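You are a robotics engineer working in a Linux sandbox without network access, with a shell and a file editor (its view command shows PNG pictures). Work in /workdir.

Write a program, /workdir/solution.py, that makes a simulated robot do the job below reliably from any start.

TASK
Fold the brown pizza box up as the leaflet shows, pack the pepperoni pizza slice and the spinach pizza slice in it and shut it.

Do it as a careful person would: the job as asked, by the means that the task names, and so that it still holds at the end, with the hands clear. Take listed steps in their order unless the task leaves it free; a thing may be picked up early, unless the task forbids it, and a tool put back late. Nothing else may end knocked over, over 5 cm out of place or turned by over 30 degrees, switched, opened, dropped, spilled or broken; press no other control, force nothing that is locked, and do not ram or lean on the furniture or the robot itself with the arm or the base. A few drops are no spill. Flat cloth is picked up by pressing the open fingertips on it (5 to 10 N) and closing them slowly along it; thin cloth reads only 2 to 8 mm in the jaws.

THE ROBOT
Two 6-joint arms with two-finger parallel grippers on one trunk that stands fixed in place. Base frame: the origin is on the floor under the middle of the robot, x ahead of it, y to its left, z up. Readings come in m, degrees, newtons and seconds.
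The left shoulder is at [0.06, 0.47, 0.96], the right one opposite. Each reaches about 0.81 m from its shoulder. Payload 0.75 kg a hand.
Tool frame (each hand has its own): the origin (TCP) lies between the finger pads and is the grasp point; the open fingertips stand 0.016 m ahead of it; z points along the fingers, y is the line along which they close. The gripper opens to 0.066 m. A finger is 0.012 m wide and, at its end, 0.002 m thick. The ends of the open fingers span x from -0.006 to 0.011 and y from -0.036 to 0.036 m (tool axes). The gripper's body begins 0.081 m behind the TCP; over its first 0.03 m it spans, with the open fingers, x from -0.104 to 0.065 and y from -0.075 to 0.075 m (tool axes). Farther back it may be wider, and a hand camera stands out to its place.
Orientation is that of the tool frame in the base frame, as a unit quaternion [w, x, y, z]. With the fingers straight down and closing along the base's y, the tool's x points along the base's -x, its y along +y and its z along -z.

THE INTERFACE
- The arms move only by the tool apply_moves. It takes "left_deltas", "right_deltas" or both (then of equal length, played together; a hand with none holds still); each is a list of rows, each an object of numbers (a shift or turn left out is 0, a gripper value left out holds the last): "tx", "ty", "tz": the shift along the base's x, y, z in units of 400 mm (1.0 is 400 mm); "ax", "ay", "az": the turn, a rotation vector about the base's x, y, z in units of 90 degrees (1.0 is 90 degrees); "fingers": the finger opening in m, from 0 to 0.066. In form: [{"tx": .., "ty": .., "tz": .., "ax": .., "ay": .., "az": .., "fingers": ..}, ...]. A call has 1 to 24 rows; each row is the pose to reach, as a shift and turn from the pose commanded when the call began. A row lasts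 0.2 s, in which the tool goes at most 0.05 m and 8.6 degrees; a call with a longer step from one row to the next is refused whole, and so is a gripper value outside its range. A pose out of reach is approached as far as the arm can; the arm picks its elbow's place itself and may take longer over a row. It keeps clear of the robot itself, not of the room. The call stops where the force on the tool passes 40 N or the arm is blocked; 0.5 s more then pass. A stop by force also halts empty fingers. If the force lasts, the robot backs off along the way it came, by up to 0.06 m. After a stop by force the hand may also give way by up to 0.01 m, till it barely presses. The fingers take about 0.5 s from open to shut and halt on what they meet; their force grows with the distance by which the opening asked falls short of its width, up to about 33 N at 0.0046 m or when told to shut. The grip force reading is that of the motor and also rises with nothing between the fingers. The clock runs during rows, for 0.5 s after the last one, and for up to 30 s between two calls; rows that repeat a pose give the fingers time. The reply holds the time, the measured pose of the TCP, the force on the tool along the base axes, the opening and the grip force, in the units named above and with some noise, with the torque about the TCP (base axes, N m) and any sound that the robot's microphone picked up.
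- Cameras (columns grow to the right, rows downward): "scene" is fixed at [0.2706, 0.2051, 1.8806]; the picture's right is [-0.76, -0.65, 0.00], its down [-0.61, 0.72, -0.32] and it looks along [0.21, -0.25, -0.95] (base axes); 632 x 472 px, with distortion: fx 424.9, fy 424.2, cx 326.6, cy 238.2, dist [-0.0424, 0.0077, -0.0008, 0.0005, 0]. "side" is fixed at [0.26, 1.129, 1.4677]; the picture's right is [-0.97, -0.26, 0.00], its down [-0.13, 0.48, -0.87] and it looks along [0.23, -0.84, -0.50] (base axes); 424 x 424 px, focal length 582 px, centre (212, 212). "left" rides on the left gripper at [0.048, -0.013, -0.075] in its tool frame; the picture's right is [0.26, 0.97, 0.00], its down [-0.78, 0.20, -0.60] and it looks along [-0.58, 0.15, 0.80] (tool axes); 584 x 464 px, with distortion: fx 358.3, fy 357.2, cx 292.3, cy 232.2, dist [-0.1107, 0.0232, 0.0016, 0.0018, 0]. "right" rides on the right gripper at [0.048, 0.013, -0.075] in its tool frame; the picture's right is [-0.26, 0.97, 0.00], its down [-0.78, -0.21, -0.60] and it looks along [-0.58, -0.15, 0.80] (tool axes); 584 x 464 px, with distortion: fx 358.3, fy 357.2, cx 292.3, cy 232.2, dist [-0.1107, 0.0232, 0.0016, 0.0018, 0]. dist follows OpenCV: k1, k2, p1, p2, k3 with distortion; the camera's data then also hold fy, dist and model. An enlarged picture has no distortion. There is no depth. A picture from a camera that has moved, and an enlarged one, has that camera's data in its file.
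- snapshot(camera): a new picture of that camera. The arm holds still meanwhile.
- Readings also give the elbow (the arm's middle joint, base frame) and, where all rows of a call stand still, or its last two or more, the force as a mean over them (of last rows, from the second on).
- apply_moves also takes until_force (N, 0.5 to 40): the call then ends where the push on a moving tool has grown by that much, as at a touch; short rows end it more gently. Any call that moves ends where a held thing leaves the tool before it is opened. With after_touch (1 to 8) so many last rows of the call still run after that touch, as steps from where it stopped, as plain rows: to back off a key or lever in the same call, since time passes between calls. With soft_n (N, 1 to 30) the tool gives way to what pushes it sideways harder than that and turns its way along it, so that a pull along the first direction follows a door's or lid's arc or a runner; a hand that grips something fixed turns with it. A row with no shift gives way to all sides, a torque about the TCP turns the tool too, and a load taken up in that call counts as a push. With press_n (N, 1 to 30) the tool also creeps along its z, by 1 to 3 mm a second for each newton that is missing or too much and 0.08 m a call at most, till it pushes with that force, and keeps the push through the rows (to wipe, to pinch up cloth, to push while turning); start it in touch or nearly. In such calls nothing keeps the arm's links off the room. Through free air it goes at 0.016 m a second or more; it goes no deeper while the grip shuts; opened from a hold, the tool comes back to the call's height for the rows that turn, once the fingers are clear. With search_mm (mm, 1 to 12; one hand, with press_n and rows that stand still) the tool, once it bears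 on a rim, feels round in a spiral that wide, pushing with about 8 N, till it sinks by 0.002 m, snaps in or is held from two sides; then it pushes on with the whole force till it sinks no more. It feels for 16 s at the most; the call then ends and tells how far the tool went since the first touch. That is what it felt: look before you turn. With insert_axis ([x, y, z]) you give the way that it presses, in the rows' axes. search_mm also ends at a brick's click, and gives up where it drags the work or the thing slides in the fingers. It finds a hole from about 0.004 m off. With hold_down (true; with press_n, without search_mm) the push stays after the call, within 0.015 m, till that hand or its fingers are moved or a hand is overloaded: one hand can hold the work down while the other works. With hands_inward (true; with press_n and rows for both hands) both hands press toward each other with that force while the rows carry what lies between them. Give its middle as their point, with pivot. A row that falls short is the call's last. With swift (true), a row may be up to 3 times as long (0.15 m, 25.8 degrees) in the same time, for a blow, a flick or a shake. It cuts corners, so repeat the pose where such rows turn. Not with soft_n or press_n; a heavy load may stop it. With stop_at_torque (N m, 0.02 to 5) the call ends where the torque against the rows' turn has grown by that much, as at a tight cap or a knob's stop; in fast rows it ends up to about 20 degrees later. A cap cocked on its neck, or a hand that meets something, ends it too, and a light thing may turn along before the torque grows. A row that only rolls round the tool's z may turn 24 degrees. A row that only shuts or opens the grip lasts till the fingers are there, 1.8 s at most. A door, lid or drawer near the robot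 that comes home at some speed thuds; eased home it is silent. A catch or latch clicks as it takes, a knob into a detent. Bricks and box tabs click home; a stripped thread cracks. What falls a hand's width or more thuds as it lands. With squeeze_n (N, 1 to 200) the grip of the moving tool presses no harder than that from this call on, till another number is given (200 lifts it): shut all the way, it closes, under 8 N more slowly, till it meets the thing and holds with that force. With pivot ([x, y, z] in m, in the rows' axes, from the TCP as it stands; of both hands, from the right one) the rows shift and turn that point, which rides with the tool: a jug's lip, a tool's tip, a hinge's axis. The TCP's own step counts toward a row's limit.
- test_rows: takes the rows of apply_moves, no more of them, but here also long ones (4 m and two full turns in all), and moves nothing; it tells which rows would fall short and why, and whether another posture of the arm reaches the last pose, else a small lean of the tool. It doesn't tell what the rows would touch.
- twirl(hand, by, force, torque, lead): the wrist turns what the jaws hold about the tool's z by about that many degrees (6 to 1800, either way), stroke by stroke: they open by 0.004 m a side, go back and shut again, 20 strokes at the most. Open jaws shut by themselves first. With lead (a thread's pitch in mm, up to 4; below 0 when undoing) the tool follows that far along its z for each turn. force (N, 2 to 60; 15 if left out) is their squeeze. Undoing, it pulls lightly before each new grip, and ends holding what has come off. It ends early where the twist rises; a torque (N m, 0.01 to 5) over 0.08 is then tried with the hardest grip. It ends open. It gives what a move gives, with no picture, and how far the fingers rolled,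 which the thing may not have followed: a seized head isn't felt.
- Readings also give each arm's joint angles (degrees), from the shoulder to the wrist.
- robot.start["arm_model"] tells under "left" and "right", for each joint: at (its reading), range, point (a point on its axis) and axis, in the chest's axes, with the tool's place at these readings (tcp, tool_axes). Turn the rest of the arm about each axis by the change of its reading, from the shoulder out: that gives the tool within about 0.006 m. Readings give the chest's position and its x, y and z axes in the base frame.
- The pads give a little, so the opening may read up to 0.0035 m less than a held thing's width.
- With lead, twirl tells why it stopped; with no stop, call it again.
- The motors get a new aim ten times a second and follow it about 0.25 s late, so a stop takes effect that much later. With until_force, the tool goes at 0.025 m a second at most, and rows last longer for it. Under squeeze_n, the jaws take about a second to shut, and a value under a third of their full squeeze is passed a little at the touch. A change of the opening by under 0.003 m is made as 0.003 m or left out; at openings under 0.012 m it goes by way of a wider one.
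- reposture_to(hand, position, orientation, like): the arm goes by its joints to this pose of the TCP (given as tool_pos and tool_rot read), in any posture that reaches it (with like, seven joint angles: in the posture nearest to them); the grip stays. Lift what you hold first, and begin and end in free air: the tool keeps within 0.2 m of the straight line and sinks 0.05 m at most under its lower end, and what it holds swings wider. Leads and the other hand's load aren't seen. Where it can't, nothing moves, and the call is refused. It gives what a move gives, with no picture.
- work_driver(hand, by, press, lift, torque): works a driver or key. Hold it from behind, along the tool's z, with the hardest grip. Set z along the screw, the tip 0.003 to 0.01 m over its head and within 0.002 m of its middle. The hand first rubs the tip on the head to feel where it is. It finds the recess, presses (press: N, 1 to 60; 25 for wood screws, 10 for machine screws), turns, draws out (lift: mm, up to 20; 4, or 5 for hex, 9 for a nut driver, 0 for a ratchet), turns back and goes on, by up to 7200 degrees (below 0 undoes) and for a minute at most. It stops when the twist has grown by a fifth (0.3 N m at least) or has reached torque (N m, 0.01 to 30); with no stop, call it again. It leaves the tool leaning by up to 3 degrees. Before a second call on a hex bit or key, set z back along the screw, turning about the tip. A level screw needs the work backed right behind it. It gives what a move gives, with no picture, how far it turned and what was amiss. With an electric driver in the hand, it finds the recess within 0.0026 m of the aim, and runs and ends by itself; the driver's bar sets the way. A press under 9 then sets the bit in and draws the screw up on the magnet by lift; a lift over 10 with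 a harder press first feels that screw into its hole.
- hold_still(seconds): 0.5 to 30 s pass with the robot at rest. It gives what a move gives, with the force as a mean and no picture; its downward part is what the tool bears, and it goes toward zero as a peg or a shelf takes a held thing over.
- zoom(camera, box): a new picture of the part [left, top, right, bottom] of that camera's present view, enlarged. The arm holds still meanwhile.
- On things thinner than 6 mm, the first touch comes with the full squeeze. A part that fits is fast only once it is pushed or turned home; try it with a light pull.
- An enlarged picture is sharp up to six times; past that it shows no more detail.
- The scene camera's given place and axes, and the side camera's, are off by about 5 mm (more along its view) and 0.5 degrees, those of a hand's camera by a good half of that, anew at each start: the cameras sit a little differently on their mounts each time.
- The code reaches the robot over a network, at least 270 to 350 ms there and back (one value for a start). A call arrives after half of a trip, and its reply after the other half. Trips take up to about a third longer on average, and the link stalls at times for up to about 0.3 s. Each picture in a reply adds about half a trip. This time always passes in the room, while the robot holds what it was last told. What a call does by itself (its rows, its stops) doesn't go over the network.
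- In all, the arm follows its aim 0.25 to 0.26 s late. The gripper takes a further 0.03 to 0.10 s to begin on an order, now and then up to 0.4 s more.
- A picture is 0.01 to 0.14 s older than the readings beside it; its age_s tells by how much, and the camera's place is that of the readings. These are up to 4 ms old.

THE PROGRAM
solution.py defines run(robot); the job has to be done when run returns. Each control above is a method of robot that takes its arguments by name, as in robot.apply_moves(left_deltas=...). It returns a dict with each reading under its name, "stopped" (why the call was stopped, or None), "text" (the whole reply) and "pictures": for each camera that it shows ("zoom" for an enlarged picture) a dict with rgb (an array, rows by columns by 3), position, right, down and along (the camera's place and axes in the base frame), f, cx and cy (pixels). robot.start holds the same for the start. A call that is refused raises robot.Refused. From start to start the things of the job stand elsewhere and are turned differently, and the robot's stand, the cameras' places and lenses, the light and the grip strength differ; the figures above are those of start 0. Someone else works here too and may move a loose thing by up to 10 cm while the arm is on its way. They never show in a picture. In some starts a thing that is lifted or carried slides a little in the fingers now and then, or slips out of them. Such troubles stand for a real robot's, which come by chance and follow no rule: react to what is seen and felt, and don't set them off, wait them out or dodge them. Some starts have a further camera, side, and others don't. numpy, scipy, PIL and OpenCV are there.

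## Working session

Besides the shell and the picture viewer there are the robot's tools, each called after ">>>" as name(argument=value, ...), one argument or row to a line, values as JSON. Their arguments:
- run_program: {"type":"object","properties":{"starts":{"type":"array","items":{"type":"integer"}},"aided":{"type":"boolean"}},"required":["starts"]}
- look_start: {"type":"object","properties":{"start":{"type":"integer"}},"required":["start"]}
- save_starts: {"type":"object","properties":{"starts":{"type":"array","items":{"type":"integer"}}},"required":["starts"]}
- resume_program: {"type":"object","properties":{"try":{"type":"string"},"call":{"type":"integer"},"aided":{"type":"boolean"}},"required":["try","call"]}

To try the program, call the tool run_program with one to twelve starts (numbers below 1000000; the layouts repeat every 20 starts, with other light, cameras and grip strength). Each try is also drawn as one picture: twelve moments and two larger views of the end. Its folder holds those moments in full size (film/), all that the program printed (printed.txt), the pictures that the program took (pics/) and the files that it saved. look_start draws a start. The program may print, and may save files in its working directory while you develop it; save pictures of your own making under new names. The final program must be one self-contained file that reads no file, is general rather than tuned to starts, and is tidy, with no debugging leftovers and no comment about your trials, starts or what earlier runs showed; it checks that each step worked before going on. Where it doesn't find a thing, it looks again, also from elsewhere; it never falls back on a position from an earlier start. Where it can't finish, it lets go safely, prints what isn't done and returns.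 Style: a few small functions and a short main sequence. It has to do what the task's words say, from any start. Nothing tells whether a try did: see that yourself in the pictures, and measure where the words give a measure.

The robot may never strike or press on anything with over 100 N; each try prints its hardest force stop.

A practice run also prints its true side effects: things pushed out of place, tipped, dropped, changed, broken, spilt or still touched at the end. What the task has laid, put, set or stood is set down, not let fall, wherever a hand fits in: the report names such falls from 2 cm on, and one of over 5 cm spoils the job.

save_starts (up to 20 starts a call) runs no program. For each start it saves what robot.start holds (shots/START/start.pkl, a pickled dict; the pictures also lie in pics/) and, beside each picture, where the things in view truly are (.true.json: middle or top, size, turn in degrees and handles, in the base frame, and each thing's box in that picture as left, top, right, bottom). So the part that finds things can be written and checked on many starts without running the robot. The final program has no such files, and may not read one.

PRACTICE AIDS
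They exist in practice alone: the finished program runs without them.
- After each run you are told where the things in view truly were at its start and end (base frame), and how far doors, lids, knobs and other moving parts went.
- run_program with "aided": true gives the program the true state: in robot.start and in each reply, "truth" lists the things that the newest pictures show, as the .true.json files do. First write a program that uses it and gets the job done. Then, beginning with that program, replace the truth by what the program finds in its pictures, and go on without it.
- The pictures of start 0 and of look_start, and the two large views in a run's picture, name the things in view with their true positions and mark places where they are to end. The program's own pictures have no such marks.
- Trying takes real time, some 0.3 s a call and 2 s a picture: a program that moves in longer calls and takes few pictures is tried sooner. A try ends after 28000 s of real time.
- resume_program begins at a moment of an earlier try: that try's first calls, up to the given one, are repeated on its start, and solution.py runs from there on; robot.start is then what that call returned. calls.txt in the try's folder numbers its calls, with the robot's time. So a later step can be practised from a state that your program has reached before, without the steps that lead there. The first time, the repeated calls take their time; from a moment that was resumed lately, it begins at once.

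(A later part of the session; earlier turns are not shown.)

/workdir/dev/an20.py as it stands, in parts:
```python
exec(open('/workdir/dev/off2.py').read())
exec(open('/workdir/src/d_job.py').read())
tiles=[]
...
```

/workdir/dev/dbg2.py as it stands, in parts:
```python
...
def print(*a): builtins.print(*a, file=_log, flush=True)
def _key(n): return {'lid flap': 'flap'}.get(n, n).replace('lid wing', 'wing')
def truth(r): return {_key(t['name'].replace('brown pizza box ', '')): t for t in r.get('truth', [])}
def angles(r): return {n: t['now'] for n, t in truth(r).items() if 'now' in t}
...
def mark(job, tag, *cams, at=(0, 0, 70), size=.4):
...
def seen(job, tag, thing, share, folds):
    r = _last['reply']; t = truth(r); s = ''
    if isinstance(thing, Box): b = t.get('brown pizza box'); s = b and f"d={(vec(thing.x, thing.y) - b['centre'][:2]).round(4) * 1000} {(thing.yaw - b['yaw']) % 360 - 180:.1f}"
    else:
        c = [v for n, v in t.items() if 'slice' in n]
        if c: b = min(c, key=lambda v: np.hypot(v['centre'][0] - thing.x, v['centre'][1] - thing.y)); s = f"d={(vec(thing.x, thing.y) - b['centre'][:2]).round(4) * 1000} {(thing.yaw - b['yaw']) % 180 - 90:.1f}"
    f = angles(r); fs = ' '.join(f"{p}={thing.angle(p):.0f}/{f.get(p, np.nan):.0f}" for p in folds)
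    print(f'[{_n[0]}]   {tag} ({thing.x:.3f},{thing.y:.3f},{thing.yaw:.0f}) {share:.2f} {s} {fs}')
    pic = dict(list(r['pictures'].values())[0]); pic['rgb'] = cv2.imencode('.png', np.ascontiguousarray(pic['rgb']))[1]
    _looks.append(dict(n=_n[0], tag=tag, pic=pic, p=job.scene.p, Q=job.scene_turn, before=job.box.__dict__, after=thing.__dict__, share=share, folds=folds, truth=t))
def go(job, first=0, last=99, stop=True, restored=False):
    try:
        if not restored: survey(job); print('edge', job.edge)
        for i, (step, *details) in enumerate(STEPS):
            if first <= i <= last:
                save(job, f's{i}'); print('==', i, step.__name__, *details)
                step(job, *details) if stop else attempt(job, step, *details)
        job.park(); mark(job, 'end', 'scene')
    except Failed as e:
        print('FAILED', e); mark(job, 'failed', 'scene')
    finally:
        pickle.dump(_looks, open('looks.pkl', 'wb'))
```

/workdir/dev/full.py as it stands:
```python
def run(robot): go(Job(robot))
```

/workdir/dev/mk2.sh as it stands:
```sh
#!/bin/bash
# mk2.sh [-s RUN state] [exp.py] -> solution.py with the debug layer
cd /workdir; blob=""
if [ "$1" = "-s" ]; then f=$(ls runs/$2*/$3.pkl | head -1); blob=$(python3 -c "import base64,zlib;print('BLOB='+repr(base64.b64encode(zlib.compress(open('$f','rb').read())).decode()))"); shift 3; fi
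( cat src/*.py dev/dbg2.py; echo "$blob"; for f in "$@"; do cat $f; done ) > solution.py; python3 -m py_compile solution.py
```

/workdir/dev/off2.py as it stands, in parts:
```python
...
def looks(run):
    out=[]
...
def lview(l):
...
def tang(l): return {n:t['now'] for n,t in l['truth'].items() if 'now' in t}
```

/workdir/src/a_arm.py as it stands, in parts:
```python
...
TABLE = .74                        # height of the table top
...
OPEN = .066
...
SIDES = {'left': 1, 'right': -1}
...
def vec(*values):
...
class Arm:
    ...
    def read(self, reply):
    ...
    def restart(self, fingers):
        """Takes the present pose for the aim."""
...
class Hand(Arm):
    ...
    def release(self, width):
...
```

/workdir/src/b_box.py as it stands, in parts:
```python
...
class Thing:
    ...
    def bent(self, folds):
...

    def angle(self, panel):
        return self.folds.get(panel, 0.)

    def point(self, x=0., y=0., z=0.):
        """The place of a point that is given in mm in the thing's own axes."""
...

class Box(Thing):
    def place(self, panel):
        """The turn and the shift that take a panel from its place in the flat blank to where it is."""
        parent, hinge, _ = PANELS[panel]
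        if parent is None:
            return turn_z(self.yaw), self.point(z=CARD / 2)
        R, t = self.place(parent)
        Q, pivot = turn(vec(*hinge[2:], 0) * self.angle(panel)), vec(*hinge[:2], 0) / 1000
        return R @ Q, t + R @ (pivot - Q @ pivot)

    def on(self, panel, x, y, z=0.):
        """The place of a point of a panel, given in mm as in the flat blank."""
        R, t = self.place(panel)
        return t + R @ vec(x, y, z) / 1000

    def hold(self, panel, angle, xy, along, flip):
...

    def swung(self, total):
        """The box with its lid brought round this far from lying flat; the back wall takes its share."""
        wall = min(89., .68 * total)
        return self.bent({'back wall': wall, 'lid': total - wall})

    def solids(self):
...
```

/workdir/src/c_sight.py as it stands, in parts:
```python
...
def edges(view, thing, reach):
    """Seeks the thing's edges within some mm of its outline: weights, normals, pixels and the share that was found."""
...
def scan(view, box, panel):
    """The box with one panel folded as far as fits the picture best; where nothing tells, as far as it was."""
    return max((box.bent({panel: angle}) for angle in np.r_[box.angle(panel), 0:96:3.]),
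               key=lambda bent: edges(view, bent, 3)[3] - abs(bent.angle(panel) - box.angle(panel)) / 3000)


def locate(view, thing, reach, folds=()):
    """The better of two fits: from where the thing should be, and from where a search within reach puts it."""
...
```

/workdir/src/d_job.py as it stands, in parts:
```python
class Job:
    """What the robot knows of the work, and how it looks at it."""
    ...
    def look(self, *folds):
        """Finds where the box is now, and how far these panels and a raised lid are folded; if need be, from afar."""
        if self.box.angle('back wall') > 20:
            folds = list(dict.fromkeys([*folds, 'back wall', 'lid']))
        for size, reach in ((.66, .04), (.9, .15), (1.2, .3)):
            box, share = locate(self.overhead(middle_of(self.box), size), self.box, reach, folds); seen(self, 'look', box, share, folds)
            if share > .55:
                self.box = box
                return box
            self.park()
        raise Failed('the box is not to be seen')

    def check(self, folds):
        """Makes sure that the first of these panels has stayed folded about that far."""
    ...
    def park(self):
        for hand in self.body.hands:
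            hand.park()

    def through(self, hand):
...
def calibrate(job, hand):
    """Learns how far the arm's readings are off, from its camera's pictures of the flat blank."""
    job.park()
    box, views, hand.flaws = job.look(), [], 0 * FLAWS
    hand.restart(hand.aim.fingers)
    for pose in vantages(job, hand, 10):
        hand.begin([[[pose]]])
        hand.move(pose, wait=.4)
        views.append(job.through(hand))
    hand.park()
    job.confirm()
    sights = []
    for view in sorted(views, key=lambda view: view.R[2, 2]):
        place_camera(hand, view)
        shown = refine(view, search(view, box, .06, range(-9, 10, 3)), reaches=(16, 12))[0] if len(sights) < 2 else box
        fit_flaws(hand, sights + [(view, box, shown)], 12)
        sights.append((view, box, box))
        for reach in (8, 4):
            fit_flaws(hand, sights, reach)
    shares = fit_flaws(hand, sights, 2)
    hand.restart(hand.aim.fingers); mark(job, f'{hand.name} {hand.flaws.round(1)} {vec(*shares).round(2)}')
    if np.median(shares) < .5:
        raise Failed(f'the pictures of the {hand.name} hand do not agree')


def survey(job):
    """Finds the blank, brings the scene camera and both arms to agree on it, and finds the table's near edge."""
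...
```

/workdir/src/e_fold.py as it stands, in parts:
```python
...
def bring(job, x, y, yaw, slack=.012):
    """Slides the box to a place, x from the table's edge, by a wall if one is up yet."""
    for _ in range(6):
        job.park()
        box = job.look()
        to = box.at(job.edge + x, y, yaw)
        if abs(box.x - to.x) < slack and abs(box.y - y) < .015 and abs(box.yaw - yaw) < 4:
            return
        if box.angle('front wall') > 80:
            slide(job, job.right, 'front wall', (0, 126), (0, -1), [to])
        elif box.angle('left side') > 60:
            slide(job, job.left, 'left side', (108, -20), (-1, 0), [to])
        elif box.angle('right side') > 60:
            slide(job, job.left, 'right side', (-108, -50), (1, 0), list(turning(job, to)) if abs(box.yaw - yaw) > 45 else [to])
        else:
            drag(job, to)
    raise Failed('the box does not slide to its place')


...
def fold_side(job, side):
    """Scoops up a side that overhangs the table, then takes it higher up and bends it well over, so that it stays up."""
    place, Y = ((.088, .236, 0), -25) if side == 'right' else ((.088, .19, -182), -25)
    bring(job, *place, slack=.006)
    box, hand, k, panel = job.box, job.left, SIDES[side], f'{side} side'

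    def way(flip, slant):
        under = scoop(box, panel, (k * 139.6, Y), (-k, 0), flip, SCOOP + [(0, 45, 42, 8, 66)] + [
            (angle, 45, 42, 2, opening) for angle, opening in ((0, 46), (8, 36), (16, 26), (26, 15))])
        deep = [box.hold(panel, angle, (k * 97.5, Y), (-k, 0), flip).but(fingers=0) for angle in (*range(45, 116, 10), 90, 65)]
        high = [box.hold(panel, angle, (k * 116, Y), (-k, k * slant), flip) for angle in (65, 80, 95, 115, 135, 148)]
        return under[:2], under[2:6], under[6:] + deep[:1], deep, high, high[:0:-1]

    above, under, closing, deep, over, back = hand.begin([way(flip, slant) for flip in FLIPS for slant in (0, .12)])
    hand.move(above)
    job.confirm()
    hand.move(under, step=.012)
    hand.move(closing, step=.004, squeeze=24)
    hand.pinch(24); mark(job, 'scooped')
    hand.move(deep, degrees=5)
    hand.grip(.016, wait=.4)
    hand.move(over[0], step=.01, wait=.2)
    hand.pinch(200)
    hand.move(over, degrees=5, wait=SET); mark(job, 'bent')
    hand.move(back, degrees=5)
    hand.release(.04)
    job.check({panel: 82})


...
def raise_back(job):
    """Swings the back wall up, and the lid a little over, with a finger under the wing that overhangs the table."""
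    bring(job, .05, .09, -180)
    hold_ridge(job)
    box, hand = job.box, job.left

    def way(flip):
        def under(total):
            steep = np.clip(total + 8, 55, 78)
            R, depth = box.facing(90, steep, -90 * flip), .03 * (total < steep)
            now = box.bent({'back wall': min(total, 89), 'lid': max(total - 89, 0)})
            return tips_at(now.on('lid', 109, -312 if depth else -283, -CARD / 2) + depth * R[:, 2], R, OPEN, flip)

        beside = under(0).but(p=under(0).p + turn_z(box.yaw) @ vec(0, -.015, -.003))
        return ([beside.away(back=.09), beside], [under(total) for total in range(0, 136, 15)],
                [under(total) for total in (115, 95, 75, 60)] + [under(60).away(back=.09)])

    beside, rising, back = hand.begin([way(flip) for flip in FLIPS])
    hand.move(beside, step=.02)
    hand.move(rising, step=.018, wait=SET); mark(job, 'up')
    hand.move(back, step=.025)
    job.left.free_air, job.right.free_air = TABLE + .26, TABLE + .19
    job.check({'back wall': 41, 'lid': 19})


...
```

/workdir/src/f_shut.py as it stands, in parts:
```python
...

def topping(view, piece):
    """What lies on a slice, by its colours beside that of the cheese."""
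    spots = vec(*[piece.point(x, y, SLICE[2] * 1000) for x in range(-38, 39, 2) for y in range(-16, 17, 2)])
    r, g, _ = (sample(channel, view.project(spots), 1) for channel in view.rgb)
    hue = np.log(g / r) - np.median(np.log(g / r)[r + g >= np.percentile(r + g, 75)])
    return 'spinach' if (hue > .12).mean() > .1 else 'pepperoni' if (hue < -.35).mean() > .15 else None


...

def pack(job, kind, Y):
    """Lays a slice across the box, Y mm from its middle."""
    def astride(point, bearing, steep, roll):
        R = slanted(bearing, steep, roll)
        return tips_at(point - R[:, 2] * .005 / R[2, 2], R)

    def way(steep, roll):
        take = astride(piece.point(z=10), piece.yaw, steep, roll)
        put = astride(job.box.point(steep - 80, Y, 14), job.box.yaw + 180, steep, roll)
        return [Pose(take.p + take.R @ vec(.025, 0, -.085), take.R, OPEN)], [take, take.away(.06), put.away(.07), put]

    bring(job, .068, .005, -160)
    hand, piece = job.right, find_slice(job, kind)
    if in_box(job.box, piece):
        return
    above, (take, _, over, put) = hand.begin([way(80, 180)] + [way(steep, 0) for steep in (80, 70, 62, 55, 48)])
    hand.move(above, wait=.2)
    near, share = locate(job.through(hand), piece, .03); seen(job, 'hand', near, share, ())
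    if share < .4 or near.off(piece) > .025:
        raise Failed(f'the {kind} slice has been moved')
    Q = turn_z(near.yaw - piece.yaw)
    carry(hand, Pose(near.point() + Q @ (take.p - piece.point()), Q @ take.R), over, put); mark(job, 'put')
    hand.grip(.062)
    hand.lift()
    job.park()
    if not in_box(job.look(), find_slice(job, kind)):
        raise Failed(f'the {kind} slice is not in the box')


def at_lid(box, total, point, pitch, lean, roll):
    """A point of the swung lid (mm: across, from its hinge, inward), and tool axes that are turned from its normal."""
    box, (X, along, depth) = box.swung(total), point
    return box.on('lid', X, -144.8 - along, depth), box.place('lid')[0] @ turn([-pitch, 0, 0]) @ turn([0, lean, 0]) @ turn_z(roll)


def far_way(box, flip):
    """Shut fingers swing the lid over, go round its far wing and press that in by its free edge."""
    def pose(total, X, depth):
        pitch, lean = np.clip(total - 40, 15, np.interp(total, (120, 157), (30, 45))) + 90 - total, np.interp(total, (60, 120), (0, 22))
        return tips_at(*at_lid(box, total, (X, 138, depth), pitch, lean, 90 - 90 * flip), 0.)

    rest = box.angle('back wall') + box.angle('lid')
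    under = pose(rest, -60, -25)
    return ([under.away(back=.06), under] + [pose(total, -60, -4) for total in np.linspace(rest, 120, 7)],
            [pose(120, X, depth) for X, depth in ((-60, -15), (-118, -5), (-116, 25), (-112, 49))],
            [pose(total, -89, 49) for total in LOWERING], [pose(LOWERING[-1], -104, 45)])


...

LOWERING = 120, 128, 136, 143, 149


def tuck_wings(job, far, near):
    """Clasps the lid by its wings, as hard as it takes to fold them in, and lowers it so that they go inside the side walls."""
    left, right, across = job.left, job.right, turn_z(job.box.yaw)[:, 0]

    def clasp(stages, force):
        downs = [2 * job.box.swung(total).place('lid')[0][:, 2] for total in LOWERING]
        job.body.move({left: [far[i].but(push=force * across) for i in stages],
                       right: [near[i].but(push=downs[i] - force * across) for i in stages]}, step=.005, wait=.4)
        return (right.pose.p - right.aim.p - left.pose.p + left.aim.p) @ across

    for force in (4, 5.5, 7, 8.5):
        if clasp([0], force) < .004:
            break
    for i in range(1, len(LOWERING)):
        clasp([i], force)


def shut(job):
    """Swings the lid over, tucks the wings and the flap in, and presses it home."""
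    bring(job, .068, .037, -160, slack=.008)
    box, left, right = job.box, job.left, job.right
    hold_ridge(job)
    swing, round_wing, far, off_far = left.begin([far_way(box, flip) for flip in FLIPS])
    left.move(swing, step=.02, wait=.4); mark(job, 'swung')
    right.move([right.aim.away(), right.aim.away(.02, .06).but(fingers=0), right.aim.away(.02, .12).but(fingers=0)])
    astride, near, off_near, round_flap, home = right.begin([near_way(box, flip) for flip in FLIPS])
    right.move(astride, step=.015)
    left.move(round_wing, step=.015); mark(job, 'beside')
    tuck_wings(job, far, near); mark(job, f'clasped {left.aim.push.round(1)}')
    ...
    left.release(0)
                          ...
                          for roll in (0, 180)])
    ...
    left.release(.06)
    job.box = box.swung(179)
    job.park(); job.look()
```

View /workdir/pics/m.png

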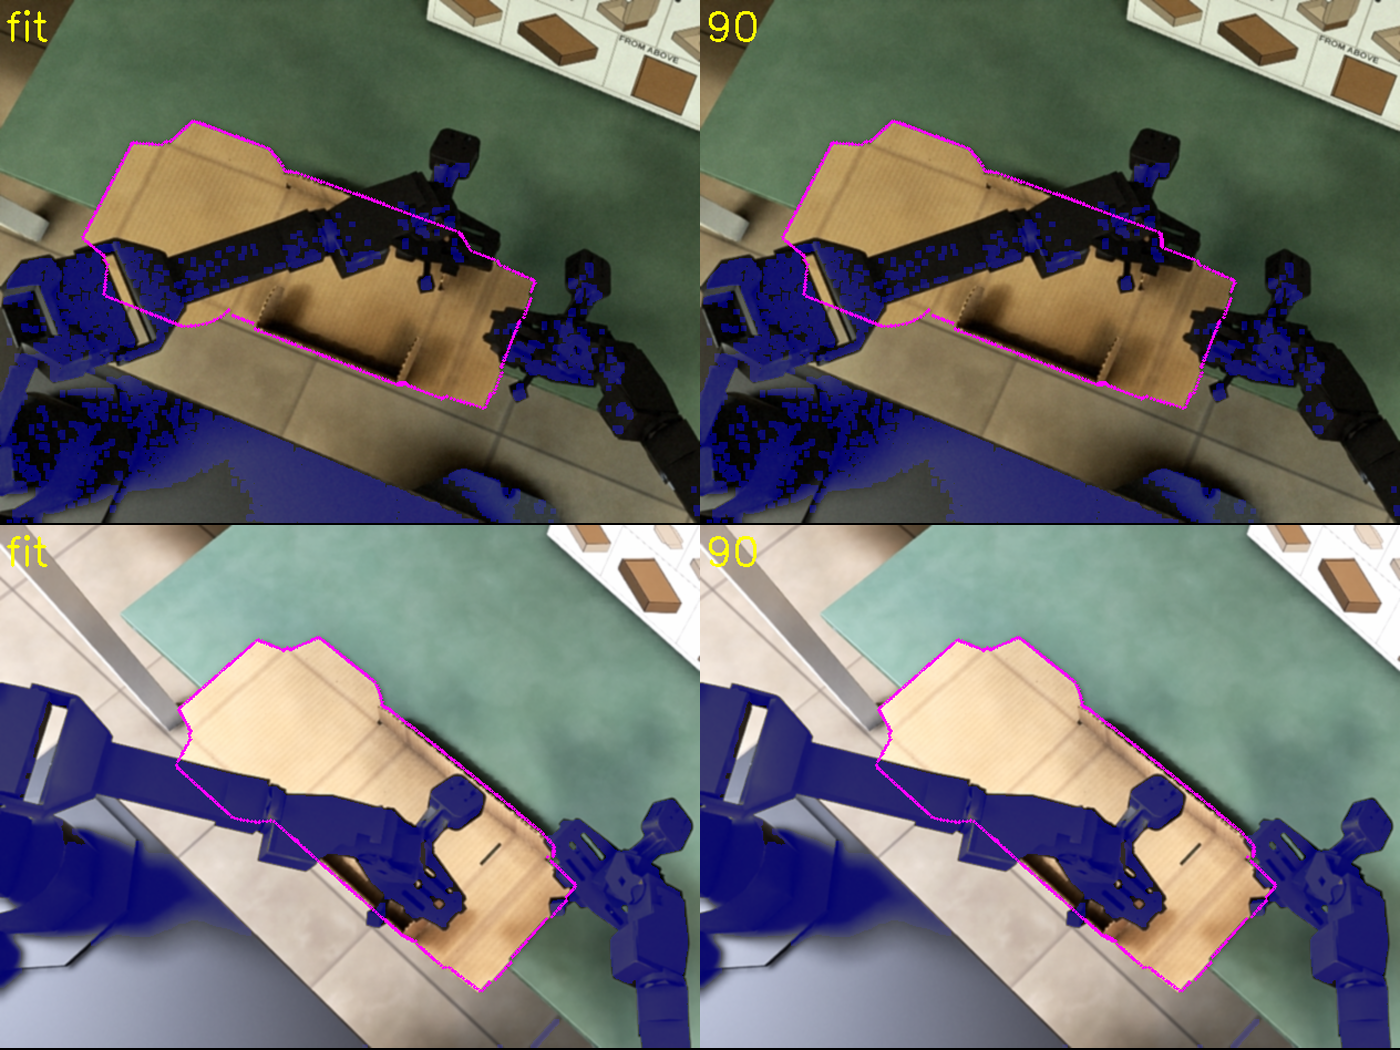

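```bash
cd /workdir; python3 - <<'E'
import re
def sub(f,a,b,n=1):
    s=open(f).read(); assert s.count(a)>=1,(f,a); s=s.replace(a,b) if n==0 else s.replace(a,b,n); open(f,'w').write(s)
sub('src/b_box.py','''    def angle(self, panel):
        return self.folds.get(panel, 0.)

''','')
sub('src/b_box.py','''class Box(Thing):
    def place''','''class Box(Thing):
    def angle(self, panel):
        """How far a panel is folded; the back wall and the lid share the swing, which takes the lid from flat to shut."""
        swing = self.folds.get('swing', 0.)
        wall = min(89., .68 * swing)
        return self.folds.get(panel, {'back wall': wall, 'lid': swing - wall}.get(panel, 0.))

    def place''')
sub('src/b_box.py','''    def swung(self, total):
        """The box with its lid brought round this far from lying flat; the back wall takes its share."""
        wall = min(89., .68 * total)
        return self.bent({'back wall': wall, 'lid': total - wall})
''','''    def swung(self, swing):
        return self.bent({'swing': swing})
''')
sub('src/c_sight.py','''np.r_[box.angle(panel), 0:96:3.]),
               key=lambda bent: edges(view, bent, 3)[3] - abs(bent.angle(panel) - box.angle(panel)) / 3000)''','''np.r_[box.angle(panel), 0:183 if panel == 'swing' else 96:3.]),
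               key=lambda bent: edges(view, bent, 3)[3] - abs(bent.angle(panel) - box.angle(panel)) / 2000)''')
sub('src/d_job.py','''        if self.box.angle('back wall') > 20:
            folds = list(dict.fromkeys([*folds, 'back wall', 'lid']))
''','''        if self.box.angle('swing') and 'swing' not in folds:
            folds = 'swing', *folds
        self.park()
''')
sub('src/d_job.py','''                return box
            self.park()
''','''                return box
''')
sub('src/d_job.py','''        for hand in self.body.hands:
            hand.park()
''','''        """Takes the hands out of the view, but for one that holds the box down."""
        for hand in self.body.hands:
            if not hand.aim.push.any():
                hand.park()
''')
sub('src/d_job.py','''    job.park()
    box, views''','''    box, views''')
sub('src/e_fold.py','''        job.park()
        box = job.look()''','''        box = job.look()''')
sub('src/e_fold.py','''    job.park()
    job.check(''','''    job.check(''',0)
sub('src/e_fold.py',"job.check({'back wall': 41, 'lid': 19})","job.check({'swing': 59})")
sub('src/f_shut.py',"rest = box.angle('back wall') + box.angle('lid')","rest = box.angle('swing')")
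sub('src/f_shut.py','''    job.park()
    if not in_box''','''    if not in_box''')
sub('src/f_shut.py','''    job.box = box.swung(179)
    job.park(); job.look()
''','''    job.check({'swing': 179})
''')
sub('dev/dbg2.py','''    f = angles(r); fs = ''','''    f = angles(r); f['swing'] = f.get('lid', np.nan) + f.get('back wall', 39); fs = ''')
E
cat > /tmp/e1.py <<'E'
exec(open('/workdir/dev/off2.py').read())
for l in looks('076'):
    if l['tag']=='look' and (l['before']['folds'].get('back wall',0)>1):
        v=lview(l); b=Box(**l['before']); f=dict(b.folds); sw=f.pop('back wall')+f.pop('lid'); f['swing']=59 if sw<150 else 179; b=replace(b,folds=f)
        t0=time.time(); r,s=locate(v,b,.04,['swing']); t=l['truth']['brown pizza box']
        print(l['run'],l['n'],round(r.angle('swing'),1),round(s,2),((vec(r.x,r.y)-t['centre'][:2])*1000).round(1),round((r.yaw-t['yaw'])%360-180,1),{k:v for k,v in tang(l).items() if k in('lid','back wall')},round(time.time()-t0,1))
E
python3 /tmp/e1.py
```

```text
076_start16 428 63.9 0.79 [0.4 1.9] 0.7 {'lid': 19.9} 2.6
076_start16 429 63.9 0.8 [0.3 1.9] 0.8 {'lid': 19.9} 2.4
076_start16 441 62.1 0.89 [0.3 1.3] 0.8 {'lid': 18.6} 2.2
076_start16 442 62.3 0.92 [0.1 1.5] 0.9 {'lid': 18.6} 2.5
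076_start16 455 57.3 0.85 [-0.1  2.2] 0.8 {'lid': 19.1} 2.6
076_start16 456 57.4 0.87 [-0.1  2.3] 1.0 {'lid': 19.1} 3.5
076_start16 469 42.8 0.72 [-0.7  2.9] 2.3 {'lid': 20.3} 3.0
076_start16 475 55.2 0.78 [ 4.4 24.1] 0.6 {'lid': 20.3} 2.2
076_start16 486 36.0 0.84 [0.9 1.3] -0.1 {} 2.2
076_start16 497 48.0 0.8 [-4.3 19.6] 0.3 {} 2.5
076_start16 508 35.6 0.84 [1.2 1.3] 0.8 {} 2.2
076_start16 523 47.3 0.79 [-5.2 18.9] 0.9 {} 2.5
076_start16 525 35.0 0.83 [1.  1.2] 0.8 {} 2.1
076_start16 540 47.2 0.77 [-5.2 18.9] 1.0 {} 2.4
076_start16 542 47.2 0.78 [-5.1 19. ] 1.0 {} 2.2
076_start16 553 35.3 0.84 [0.1 0.5] 0.1 {} 2.1
076_start16 600 11.3 0.92 [1.1 0.1] -0.8 {} 2.3
076_start19 397 64.3 0.96 [-0.3 -6.3] -0.5 {'lid': 20.1} 2.1
076_start19 398 63.9 0.94 [-0.6 -6.2] -0.5 {'lid': 20.1} 2.0
076_start19 410 60.7 0.96 [-0.3 -4.5] -0.6 {'lid': 18.4} 2.0
076_start19 411 60.7 0.96 [-0.1 -4.4] -0.6 {'lid': 18.4} 2.1
076_start19 424 60.0 0.92 [ 0.1 -5.6] -0.6 {'lid': 17.6} 2.1
076_start19 425 59.9 0.96 [-0.1 -5.2] -0.7 {'lid': 17.6} 2.1
076_start19 438 58.4 0.87 [-0.6 -4.5] -0.5 {'lid': 19.5} 2.0
076_start19 443 57.9 0.96 [ 1.1 -6.2] -0.2 {'lid': 19.5} 2.9
076_start19 454 57.2 0.93 [ 0.6 -3.5] 0.4 {} 3.1
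076_start19 469 57.1 0.92 [ 0.9 -3.6] 0.5 {} 2.3
076_start19 471 57.1 0.93 [ 0.5 -3.8] 0.3 {} 2.2
076_start19 486 57.1 0.93 [ 0.6 -3.7] 0.4 {} 2.5
076_start19 488 57.1 0.91 [ 0.8 -3.6] 0.4 {} 2.5
076_start19 499 56.5 0.97 [ 0.9 -4.6] 0.8 {} 2.2
076_start19 558 176.8 0.71 [-0.4 -4. ] 0.0 {} 2.2
076_start3 427 64.1 0.94 [-1.2  3.5] 0.4 {'lid': 19.8} 2.2
076_start3 428 63.6 0.93 [-0.4  3.2] 0.5 {'lid': 19.8} 2.1
076_start3 440 63.0 0.91 [-1.4  2.9] 0.2 {'lid': 19.7} 2.0
076_start3 441 63.0 0.9 [-1.4  2.9] 0.3 {'lid': 19.7} 2.1
076_start3 454 63.2 0.93 [-1.2  3.6] 0.4 {'lid': 19.8} 2.0
076_start3 455 63.3 0.92 [-1.1  3.8] 0.5 {'lid': 19.8} 2.1
076_start3 468 60.5 0.88 [-1.6  2.4] 0.6 {'lid': 19.4} 2.3
076_start3 474 60.3 0.94 [-1.   2.2] 0.6 {'lid': 19.4} 2.3
076_start3 485 59.1 0.93 [-1.   4.4] 0.0 {} 2.1
076_start3 500 59.0 0.94 [-1.   4.6] 0.1 {} 2.3
076_start3 502 59.0 0.93 [-0.9  4.5] 0.1 {} 2.1
076_start3 517 59.0 0.93 [-1.   4.7] 0.1 {} 2.9
076_start3 519 58.9 0.93 [-0.9  4.5] 0.1 {} 3.0
076_start3 530 58.2 0.95 [-1.3  4.7] 0.6 {} 2.6
076_start3 587 186.0 0.85 [-1.7  3.9] -0.0 {} 2.7
```

```bash
cd /workdir; cat > src/g_main.py <<'E'


# ---------------------------------------------------------------- the job

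def let_go(job):
    """Eases both hands off whatever they touch, and takes them out of the way."""
    for hand in job.body.hands:
        hand.restart(hand.width)
    for hand in job.body.hands:
        with suppress(Failed):
            if hand.aim.p[2] < TABLE + .25:
                hand.release(max(.03, min(hand.width + .01, OPEN)))
    with suppress(Failed):
        job.park()


def attempt(job, step, *details):
    """Tries a step up to four times; after a miss the hands let go, and the step looks anew."""
    for tries_left in (3, 2, 1, 0):
        try:
            return step(job, *details)
        except Failed as failure:
            print(f'{step.__name__}: {failure}'); mark(job, 'MISS', 'scene')
            let_go(job)
            if not tries_left:
                raise


STEPS = [(survey,), (fold_side, 'right'), (fold_side, 'left'),
         *[(fold_ear, side, end) for side in SIDES for end in ('front', 'back')],
         (crease_front,), (roll_front,), (lock_front,), (raise_back,), (crease_wing, 'left'), (crease_wing, 'right'), (crease_flap,),
         (pack, 'pepperoni'), (pack, 'spinach'), (shut,)]


def run(robot):
    job = Job(robot)
    for done, step in enumerate(STEPS):
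        try:
            attempt(job, *step)
        except Failed:
            print('Not done:', ', '.join(' '.join([step.__name__, *details]) for step, *details in STEPS[done:]))
            return
    print('The box is folded, packed and shut.')
E
python3 - <<'E'
def sub(f,a,b,n=1):
    s=open(f).read(); assert s.count(a)>=1,(f,a); s=s.replace(a,b) if n==0 else s.replace(a,b,n); open(f,'w').write(s)
sub('src/a_arm.py','import re\n','import re\nfrom contextlib import suppress\n')
sub('src/f_shut.py','''def pack(job, kind, Y):
    """Lays a slice across the box, Y mm from its middle."""''','''def pack(job, kind):
    """Lays a slice across the box."""''')
sub('src/f_shut.py','steep - 80, Y, 14','steep - 80, BERTHS[kind], 14')
sub('src/f_shut.py','''def topping(''','''BERTHS = {'pepperoni': -43, 'spinach': 27}     # mm from the middle of the base
LOWERING = 120, 128, 136, 143, 149             # the swings at which the wings are led into the box


def topping(''')
sub('src/f_shut.py','''LOWERING = 120, 128, 136, 143, 149


def tuck''','''def tuck''')
sub('dev/dbg2.py',"""        if not restored: survey(job); print('edge', job.edge)
        for i, (step, *details) in enumerate(STEPS):""","""        if not restored: attempt(job, survey); print('edge', job.edge)
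        for i, (step, *details) in enumerate(STEPS[1:]):""")
sub('dev/dbg2.py',"def go(job, first=0, last=99, stop=True,","def go(job, first=0, last=99, stop=False,")
E
dev/mk2.sh dev/full.py
```

```text
(no output)
```

>>> run_program(
  starts=[22,25,26,27,28,30],
  aided=true,
)

```text
start 22: the program ran to its end; ended at 1142 s after 547 calls; force stops 0; side effects: none; picture: runs/077_start22/film.png
truly, at the start (base frame, m): brown pizza box middle [0.478, 0.195, 0.741], turned -177.0 degrees; pepperoni pizza slice middle [0.517, -0.273, 0.763], turned -104.0 degrees; brown pizza box inside top [0.478, 0.193, 0.743], turned -177.0 degrees; spinach pizza slice middle [0.647, -0.313, 0.763], turned -111.0 degrees; brown pizza box right side middle [0.363, 0.188, 0.741], turned to 0.0 degrees (shut 90.0, open 0.0); brown pizza box right front ear middle [0.356, 0.311, 0.741], turned to -0.0 degrees (shut 90.0, open 0.0); brown pizza box right back ear middle [0.37, 0.068, 0.741], turned to 0.0 degrees (shut 90.0, open 0.0); brown pizza box front wall middle [0.471, 0.316, 0.741], turned to -0.0 degrees (shut 90.0, open 0.0); brown pizza box back wall middle [0.485, 0.074, 0.741], turned to -0.0 degrees (shut 90.0, open 0.0); brown pizza box wall top middle [0.47, 0.343, 0.741], turned to -0.0 degrees (shut 90.0, open 0.0); brown pizza box right lid wing middle [0.387, -0.05, 0.741], turned to 0.0 degrees (shut 90.0, open 0.0); brown pizza box inner wall middle [0.468, 0.37, 0.741], turned to 0.0 degrees (shut 90.0, open 0.0); brown pizza box left side middle [0.594, 0.202, 0.741], turned to 0.0 degrees (shut 90.0, open 0.0); brown pizza box lid flap middle [0.498, -0.152, 0.741], turned to 0.0 degrees (shut 90.0, open 0.0); brown pizza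 box lid middle [0.492, -0.041, 0.741], turned to 0.0 degrees (shut 90.0, open 0.0); brown pizza box left front ear middle [0.587, 0.324, 0.741], turned to -0.0 degrees (shut 90.0, open 0.0)
truly, at the end (base frame, m): brown pizza box middle [0.425, 0.029, 0.741], turned 21.0 degrees; pepperoni pizza slice middle [0.42, 0.076, 0.754], turned -69.0 degrees; brown pizza box inside top [0.425, 0.03, 0.743], turned 21.0 degrees; spinach pizza slice middle [0.437, 0.006, 0.754], turned -69.0 degrees
truly, parts that move: brown pizza box right side turns from 90 (shut) to 0 (open) degrees: 0 at the start, 0 to 141 on the way, 89.1 at the end; brown pizza box right front ear turns from 90 (shut) to 0 (open) degrees: -0 at the start, -13.4 to 158 on the way, 89.6 at the end; brown pizza box right back ear turns from 90 (shut) to 0 (open) degrees: 0 at the start, -13.4 to 158.3 on the way, 89.8 at the end; brown pizza box front wall turns from 90 (shut) to 0 (open) degrees: -0 at the start, -1.2 to 91.3 on the way, 89.4 at the end; brown pizza box back wall turns from 90 (shut) to 0 (open) degrees: -0 at the start, -0.8 to 90.5 on the way, 90.3 at the end; brown pizza box wall top turns from 90 (shut) to 0 (open) degrees: -0 at the start, -0.1 to 97.8 on the way, 85 at the end; brown pizza box right lid wing turns from 90 (shut) to 0 (open) degrees: 0 at the start, 0 to 113.2 on the way, 87.7 at the end; brown pizza box inner wall turns from 90 (shut) to 0 (open) degrees: 0 at the start, 0 to 108.9 on the way, 94.1 at the end

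start 25: the program ran to its end; ended at 1202 s after 586 calls; force stops 0; side effects: none; picture: runs/077_start25/film.png
truly, at the start (base frame, m): brown pizza box middle [0.49, 0.255, 0.741], turned 158.0 degrees; pepperoni pizza slice middle [0.535, -0.265, 0.763], turned -101.0 degrees; brown pizza box inside top [0.49, 0.253, 0.743], turned 158.0 degrees; spinach pizza slice middle [0.667, -0.298, 0.763], turned -108.0 degrees; brown pizza box right back ear middle [0.338, 0.186, 0.741], turned to 0.0 degrees (shut 90.0, open 0.0); brown pizza box back wall middle [0.445, 0.143, 0.741], turned to -0.0 degrees (shut 90.0, open 0.0); brown pizza box right side middle [0.383, 0.298, 0.741], turned to 0.0 degrees (shut 90.0, open 0.0); brown pizza box right lid wing middle [0.303, 0.072, 0.741], turned to 0.0 degrees (shut 90.0, open 0.0); brown pizza box lid middle [0.402, 0.035, 0.741], turned to 0.0 degrees (shut 90.0, open 0.0); brown pizza box left back ear middle [0.553, 0.1, 0.741], turned to 0.0 degrees (shut 90.0, open 0.0); brown pizza box right front ear middle [0.428, 0.411, 0.741], turned to -0.0 degrees (shut 90.0, open 0.0); brown pizza box left side middle [0.598, 0.212, 0.741], turned to 0.0 degrees (shut 90.0, open 0.0); brown pizza box left lid wing middle [0.499, -0.007, 0.741], turned to 0.0 degrees (shut 90.0, open 0.0); brown pizza box front wall middle [0.535, 0.367, 0.741], turned to -0.0 degrees (shut 90.0, open 0.0); brown pizza box lid flap middle [0.361, -0.068, 0.741], turned to 0.0 degrees (shut 90.0, open 0.0); brown pizza box wall top middle [0.545, 0.392, 0.741], turned to -0.0 degrees (shut 90.0, open 0.0)
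truly, at the end (base frame, m): brown pizza box middle [0.433, 0.033, 0.741], turned 20.0 degrees; pepperoni pizza slice middle [0.415, 0.073, 0.754], turned -69.0 degrees; brown pizza box inside top [0.432, 0.034, 0.743], turned 20.0 degrees; spinach pizza slice middle [0.456, 0.011, 0.754], turned -69.0 degrees
truly, parts that move: brown pizza box right back ear turns from 90 (shut) to 0 (open) degrees: 0 at the start, -10.4 to 156.8 on the way, 90 at the end; brown pizza box back wall turns from 90 (shut) to 0 (open) degrees: -0 at the start, -0.6 to 90.5 on the way, 90.5 at the end; brown pizza box right side turns from 90 (shut) to 0 (open) degrees: 0 at the start, 0 to 139.6 on the way, 89.1 at the end; brown pizza box right lid wing turns from 90 (shut) to 0 (open) degrees: 0 at the start, 0 to 112.5 on the way, 87.6 at the end; brown pizza box lid turns from 90 (shut) to 0 (open) degrees: 0 at the start, -1.1 to 89.5 on the way, 89.5 at the end; brown pizza box left back ear turns from 90 (shut) to 0 (open) degrees: 0 at the start, -10.3 to 154.6 on the way, 90 at the end; brown pizza box right front ear turns from 90 (shut) to 0 (open) degrees: -0 at the start, -10.5 to 159.6 on the way, 89.6 at the end; brown pizza box left side turns from 90 (shut) to 0 (open) degrees: 0 at the start, 0 to 139.5 on the way, 89.1 at the end

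start 26: the program ran to its end; ended at 546 s after 285 calls; force stops 0; side effects: none; picture: runs/077_start26/film.png
truly, at the start (base frame, m): brown pizza box middle [0.486, 0.247, 0.741], turned 172.0 degrees; pepperoni pizza slice middle [0.487, -0.31, 0.763], turned -68.0 degrees; brown pizza box inside top [0.486, 0.245, 0.743], turned 172.0 degrees; spinach pizza slice middle [0.616, -0.266, 0.763], turned -75.0 degrees; brown pizza box right back ear middle [0.356, 0.143, 0.741], turned to 0.0 degrees (shut 90.0, open 0.0); brown pizza box right side middle [0.372, 0.262, 0.741], turned to 0.0 degrees (shut 90.0, open 0.0); brown pizza box right lid wing middle [0.349, 0.024, 0.741], turned to 0.0 degrees (shut 90.0, open 0.0); brown pizza box back wall middle [0.47, 0.127, 0.741], turned to -0.0 degrees (shut 90.0, open 0.0); brown pizza box lid middle [0.454, 0.012, 0.741], turned to 0.0 degrees (shut 90.0, open 0.0); brown pizza box right front ear middle [0.389, 0.384, 0.741], turned to -0.0 degrees (shut 90.0, open 0.0); brown pizza box left back ear middle [0.584, 0.112, 0.741], turned to 0.0 degrees (shut 90.0, open 0.0); brown pizza box front wall middle [0.503, 0.366, 0.741], turned to -0.0 degrees (shut 90.0, open 0.0); brown pizza box lid flap middle [0.439, -0.097, 0.741], turned to 0.0 degrees (shut 90.0, open 0.0); brown pizza box left side middle [0.601, 0.231, 0.741], turned to 0.0 degrees (shut 90.0, open 0.0); brown pizza box left lid wing middle [0.559, -0.005, 0.741], turned to 0.0 degrees (shut 90.0, open 0.0); brown pizza box wall top middle [0.507, 0.393, 0.741], turned to -0.0 degrees (shut 90.0, open 0.0)
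truly, at the end (base frame, m): brown pizza box middle [0.38, 0.213, 0.742], turned 1.0 degrees; pepperoni pizza slice middle [0.487, -0.31, 0.763], turned -68.0 degrees; brown pizza box inside top [0.38, 0.215, 0.743], turned 1.0 degrees; spinach pizza slice middle [0.616, -0.266, 0.763], turned -75.0 degrees; brown pizza box lid flap middle [0.376, 0.56, 0.742], turned to 0.2 degrees (shut 90.0, open 0.0); brown pizza box left lid wing middle [0.272, 0.451, 0.742], turned to 0.4 degrees (shut 90.0, open 0.0); brown pizza box lid middle [0.378, 0.449, 0.741], turned to -0.0 degrees (shut 90.0, open 0.0); brown pizza box right lid wing middle [0.483, 0.454, 0.742], turned to 0.9 degrees (shut 90.0, open 0.0); brown pizza box left back ear middle [0.284, 0.332, 0.765], turned to -1.0 degrees (shut 90.0, open 0.0); brown pizza box back wall middle [0.379, 0.334, 0.741], turned to 0.0 degrees (shut 90.0, open 0.0)
truly, parts that move: brown pizza box right back ear turns from 90 (shut) to 0 (open) degrees: 0 at the start, -13.7 to 0 on the way, -1 at the end; brown pizza box right side turns from 90 (shut) to 0 (open) degrees: 0 at the start, 0 to 141.1 on the way, 81.6 at the end; brown pizza box right lid wing turns from 90 (shut) to 0 (open) degrees: 0 at the start, 0 to 0.9 on the way, 0.9 at the end; brown pizza box back wall turns from 90 (shut) to 0 (open) degrees: -0 at the start, -1 to 0.5 on the way, 0 at the end; brown pizza box lid turns from 90 (shut) to 0 (open) degrees: 0 at the start, -1.3 to 0.2 on the way, -0 at the end; brown pizza box right front ear turns from 90 (shut) to 0 (open) degrees: -0 at the start, -13.7 to -0 on the way, -0.9 at the end; brown pizza box left back ear turns from 90 (shut) to 0 (open) degrees: 0 at the start, -13.1 to 0.4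 on the way, -1 at the end; brown pizza box front wall turns from 90 (shut) to 0 (open) degrees: -0 at the start, -1 to 0.4 on the way, -0 at the end

start 27: the program ran to its end; ended at 643 s after 321 calls; force stops 0; side effects: none; picture: runs/077_start27/film.png
truly, at the start (base frame, m): brown pizza box middle [0.487, 0.235, 0.741], turned 170.0 degrees; pepperoni pizza slice middle [0.524, -0.237, 0.763], turned -94.0 degrees; brown pizza box inside top [0.487, 0.233, 0.743], turned 170.0 degrees; spinach pizza slice middle [0.658, -0.254, 0.763], turned -101.0 degrees; brown pizza box right back ear middle [0.352, 0.137, 0.741], turned to 0.0 degrees (shut 90.0, open 0.0); brown pizza box right side middle [0.373, 0.255, 0.741], turned to 0.0 degrees (shut 90.0, open 0.0); brown pizza box back wall middle [0.466, 0.116, 0.741], turned to -0.0 degrees (shut 90.0, open 0.0); brown pizza box right lid wing middle [0.34, 0.017, 0.741], turned to 0.0 degrees (shut 90.0, open 0.0); brown pizza box right front ear middle [0.395, 0.375, 0.741], turned to -0.0 degrees (shut 90.0, open 0.0); brown pizza box lid middle [0.445, 0.002, 0.741], turned to 0.0 degrees (shut 90.0, open 0.0); brown pizza box front wall middle [0.508, 0.353, 0.741], turned to -0.0 degrees (shut 90.0, open 0.0); brown pizza box left back ear middle [0.579, 0.096, 0.741], turned to 0.0 degrees (shut 90.0, open 0.0); brown pizza box left side middle [0.601, 0.214, 0.741], turned to 0.0 degrees (shut 90.0, open 0.0); brown pizza box wall top middle [0.513, 0.38, 0.741], turned to -0.0 degrees (shut 90.0, open 0.0); brown pizza box inner wall middle [0.518, 0.407, 0.741], turned to 0.0 degrees (shut 90.0, open 0.0); brown pizza box left lid wing middle [0.549, -0.02, 0.741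], turned to 0.0 degrees (shut 90.0, open 0.0)
truly, at the end (base frame, m): brown pizza box middle [0.378, 0.218, 0.742], turned 0.0 degrees; pepperoni pizza slice middle [0.524, -0.237, 0.763], turned -94.0 degrees; brown pizza box inside top [0.378, 0.22, 0.743], turned 0.0 degrees; spinach pizza slice middle [0.658, -0.254, 0.763], turned -101.0 degrees; brown pizza box lid flap middle [0.375, 0.565, 0.742], turned to 0.2 degrees (shut 90.0, open 0.0); brown pizza box left lid wing middle [0.271, 0.457, 0.742], turned to 0.8 degrees (shut 90.0, open 0.0); brown pizza box lid middle [0.376, 0.454, 0.741], turned to -0.0 degrees (shut 90.0, open 0.0); brown pizza box right lid wing middle [0.482, 0.458, 0.742], turned to 0.8 degrees (shut 90.0, open 0.0); brown pizza box left back ear middle [0.31, 0.311, 0.769], turned to 89.7 degrees (shut 90.0, open 0.0); brown pizza box back wall middle [0.377, 0.339, 0.741], turned to 0.0 degrees (shut 90.0, open 0.0); brown pizza box right back ear middle [0.473, 0.339, 0.765], turned to -0.9 degrees (shut 90.0, open 0.0)
truly, parts that move: brown pizza box right back ear turns from 90 (shut) to 0 (open) degrees: 0 at the start, -13 to 0 on the way, -0.9 at the end; brown pizza box right side turns from 90 (shut) to 0 (open) degrees: 0 at the start, 0 to 140.8 on the way, 81.6 at the end; brown pizza box back wall turns from 90 (shut) to 0 (open) degrees: -0 at the start, -1.6 to 0.7 on the way, 0 at the end; brown pizza box right lid wing turns from 90 (shut) to 0 (open) degrees: 0 at the start, 0 to 0.9 on the way, 0.8 at the end; brown pizza box right front ear turns from 90 (shut) to 0 (open) degrees: -0 at the start, -13 to -0 on the way, -0.9 at the end; brown pizza box lid turns from 90 (shut) to 0 (open) degrees: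 0 at the start, -1.3 to 0.2 on the way, -0 at the end; brown pizza box front wall turns from 90 (shut) to 0 (open) degrees: -0 at the start, -1.3 to 0.4 on the way, -0 at the end; brown pizza box left back ear turns from 90 (shut) to 0 (open) degrees: 0 at the start, -12.3 to 153.9 on the way, 89.7 at the end

start 28: the program ran to its end; ended at 1141 s after 548 calls; force stops 0; side effects: none; picture: runs/077_start28/film.png
truly, at the start (base frame, m): brown pizza box middle [0.479, 0.232, 0.741], turned -175.0 degrees; pepperoni pizza slice middle [0.567, -0.253, 0.763], turned -89.0 degrees; brown pizza box inside top [0.479, 0.231, 0.743], turned -175.0 degrees; spinach pizza slice middle [0.703, -0.257, 0.763], turned -96.0 degrees; brown pizza box right back ear middle [0.373, 0.103, 0.741], turned to 0.0 degrees (shut 90.0, open 0.0); brown pizza box right side middle [0.363, 0.223, 0.741], turned to 0.0 degrees (shut 90.0, open 0.0); brown pizza box right lid wing middle [0.392, -0.015, 0.741], turned to 0.0 degrees (shut 90.0, open 0.0); brown pizza box back wall middle [0.488, 0.112, 0.741], turned to -0.0 degrees (shut 90.0, open 0.0); brown pizza box lid middle [0.497, -0.003, 0.741], turned to 0.0 degrees (shut 90.0, open 0.0); brown pizza box right front ear middle [0.354, 0.345, 0.741], turned to -0.0 degrees (shut 90.0, open 0.0); brown pizza box front wall middle [0.469, 0.353, 0.741], turned to -0.0 degrees (shut 90.0, open 0.0); brown pizza box left back ear middle [0.603, 0.122, 0.741], turned to 0.0 degrees (shut 90.0, open 0.0); brown pizza box wall top middle [0.467, 0.38, 0.741], turned to -0.0 degrees (shut 90.0, open 0.0); brown pizza box left side middle [0.594, 0.242, 0.741], turned to 0.0 degrees (shut 90.0, open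 0.0); brown pizza box lid flap middle [0.506, -0.114, 0.741], turned to 0.0 degrees (shut 90.0, open 0.0); brown pizza box left lid wing middle [0.603, 0.002, 0.741], turned to 0.0 degrees (shut 90.0, open 0.0)
truly, at the end (base frame, m): brown pizza box middle [0.427, 0.031, 0.741], turned 21.0 degrees; pepperoni pizza slice middle [0.424, 0.08, 0.754], turned -69.0 degrees; brown pizza box inside top [0.426, 0.033, 0.743], turned 21.0 degrees; spinach pizza slice middle [0.466, 0.02, 0.754], turned -69.0 degrees
truly, parts that move: brown pizza box right back ear turns from 90 (shut) to 0 (open) degrees: 0 at the start, -12.9 to 157.3 on the way, 90 at the end; brown pizza box right side turns from 90 (shut) to 0 (open) degrees: 0 at the start, 0 to 140.7 on the way, 89.1 at the end; brown pizza box right lid wing turns from 90 (shut) to 0 (open) degrees: 0 at the start, 0 to 112.4 on the way, 87.6 at the end; brown pizza box back wall turns from 90 (shut) to 0 (open) degrees: -0 at the start, -0.7 to 90.5 on the way, 90.5 at the end; brown pizza box lid turns from 90 (shut) to 0 (open) degrees: 0 at the start, -1 to 89.6 on the way, 89.6 at the end; brown pizza box right front ear turns from 90 (shut) to 0 (open) degrees: -0 at the start, -12.9 to 159.8 on the way, 89.6 at the end; brown pizza box front wall turns from 90 (shut) to 0 (open) degrees: -0 at the start, -1 to 91.4 on the way, 89.4 at the end; brown pizza box left back ear turns from 90 (shut) to 0 (open) degrees: 0 at the start, -13.1 to 153.3 on the way, 90 at the end

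start 30: the program ran to its end; ended at 575 s after 286 calls; force stops 0; side effects: none; picture: runs/077_start30/film.png
truly, at the start (base frame, m): brown pizza box middle [0.495, 0.232, 0.741], turned 158.0 degrees; pepperoni pizza slice middle [0.478, -0.234, 0.763], turned -116.0 degrees; brown pizza box inside top [0.494, 0.23, 0.743], turned 158.0 degrees; spinach pizza slice middle [0.597, -0.301, 0.763], turned -123.0 degrees; brown pizza box right back ear middle [0.343, 0.163, 0.741], turned to 0.0 degrees (shut 90.0, open 0.0); brown pizza box right side middle [0.388, 0.275, 0.741], turned to 0.0 degrees (shut 90.0, open 0.0); brown pizza box back wall middle [0.45, 0.119, 0.741], turned to -0.0 degrees (shut 90.0, open 0.0); brown pizza box lid flap middle [0.366, -0.091, 0.741], turned to 0.0 degrees (shut 90.0, open 0.0); brown pizza box right lid wing middle [0.308, 0.049, 0.741], turned to 0.0 degrees (shut 90.0, open 0.0); brown pizza box lid middle [0.407, 0.012, 0.741], turned to 0.0 degrees (shut 90.0, open 0.0); brown pizza box right front ear middle [0.433, 0.388, 0.741], turned to -0.0 degrees (shut 90.0, open 0.0); brown pizza box front wall middle [0.54, 0.344, 0.741], turned to -0.0 degrees (shut 90.0, open 0.0); brown pizza box left back ear middle [0.557, 0.077, 0.741], turned to 0.0 degrees (shut 90.0, open 0.0); brown pizza box left side middle [0.602, 0.188, 0.741], turned to 0.0 degrees (shut 90.0, open 0.0); brown pizza box left lid wing middle [0.504, -0.03, 0.741], turned to 0.0 degrees (shut 90.0, open 0.0); brown pizza box wall top middle [0.55, 0.369, 0.741], turned to -0.0 degrees (shut 90.0, open 0.0)
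truly, at the end (base frame, m): brown pizza box middle [0.387, 0.21, 0.742], turned 0.0 degrees; pepperoni pizza slice middle [0.478, -0.234, 0.763], turned -116.0 degrees; brown pizza box inside top [0.387, 0.211, 0.743], turned 0.0 degrees; spinach pizza slice middle [0.597, -0.301, 0.763], turned -123.0 degrees; brown pizza box lid flap middle [0.388, 0.557, 0.742], turned to 0.2 degrees (shut 90.0, open 0.0); brown pizza box left lid wing middle [0.282, 0.45, 0.742], turned to 0.9 degrees (shut 90.0, open 0.0); brown pizza box lid middle [0.388, 0.446, 0.741], turned to 0.0 degrees (shut 90.0, open 0.0); brown pizza box right lid wing middle [0.493, 0.449, 0.742], turned to 0.4 degrees (shut 90.0, open 0.0); brown pizza box left back ear middle [0.292, 0.33, 0.765], turned to -1.3 degrees (shut 90.0, open 0.0); brown pizza box back wall middle [0.387, 0.33, 0.741], turned to -0.0 degrees (shut 90.0, open 0.0); brown pizza box right back ear middle [0.482, 0.329, 0.765], turned to -0.9 degrees (shut 90.0, open 0.0)
truly, parts that move: brown pizza box right back ear turns from 90 (shut) to 0 (open) degrees: 0 at the start, -13.5 to 0.2 on the way, -0.9 at the end; brown pizza box right side turns from 90 (shut) to 0 (open) degrees: 0 at the start, 0 to 141 on the way, 81.8 at the end; brown pizza box back wall turns from 90 (shut) to 0 (open) degrees: -0 at the start, -0.6 to 0.3 on the way, -0 at the end; brown pizza box lid flap turns from 90 (shut) to 0 (open) degrees: 0 at the start, 0 to 0.3 on the way, 0.2 at the end; brown pizza box right lid wing turns from 90 (shut) to 0 (open) degrees: 0 at the start, 0 to 0.4 on the way, 0.4 at the end; brown pizza box lid turns from 90 (shut) to 0 (open) degrees: 0 at the start, -1.1 to 0.1 on the way, 0 at the end;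 brown pizza box right front ear turns from 90 (shut) to 0 (open) degrees: -0 at the start, -13.5 to 0.1 on the way, -0.9 at the end; brown pizza box front wall turns from 90 (shut) to 0 (open) degrees: -0 at the start, -0.5 to 0.3 on the way, -0 at the end
```

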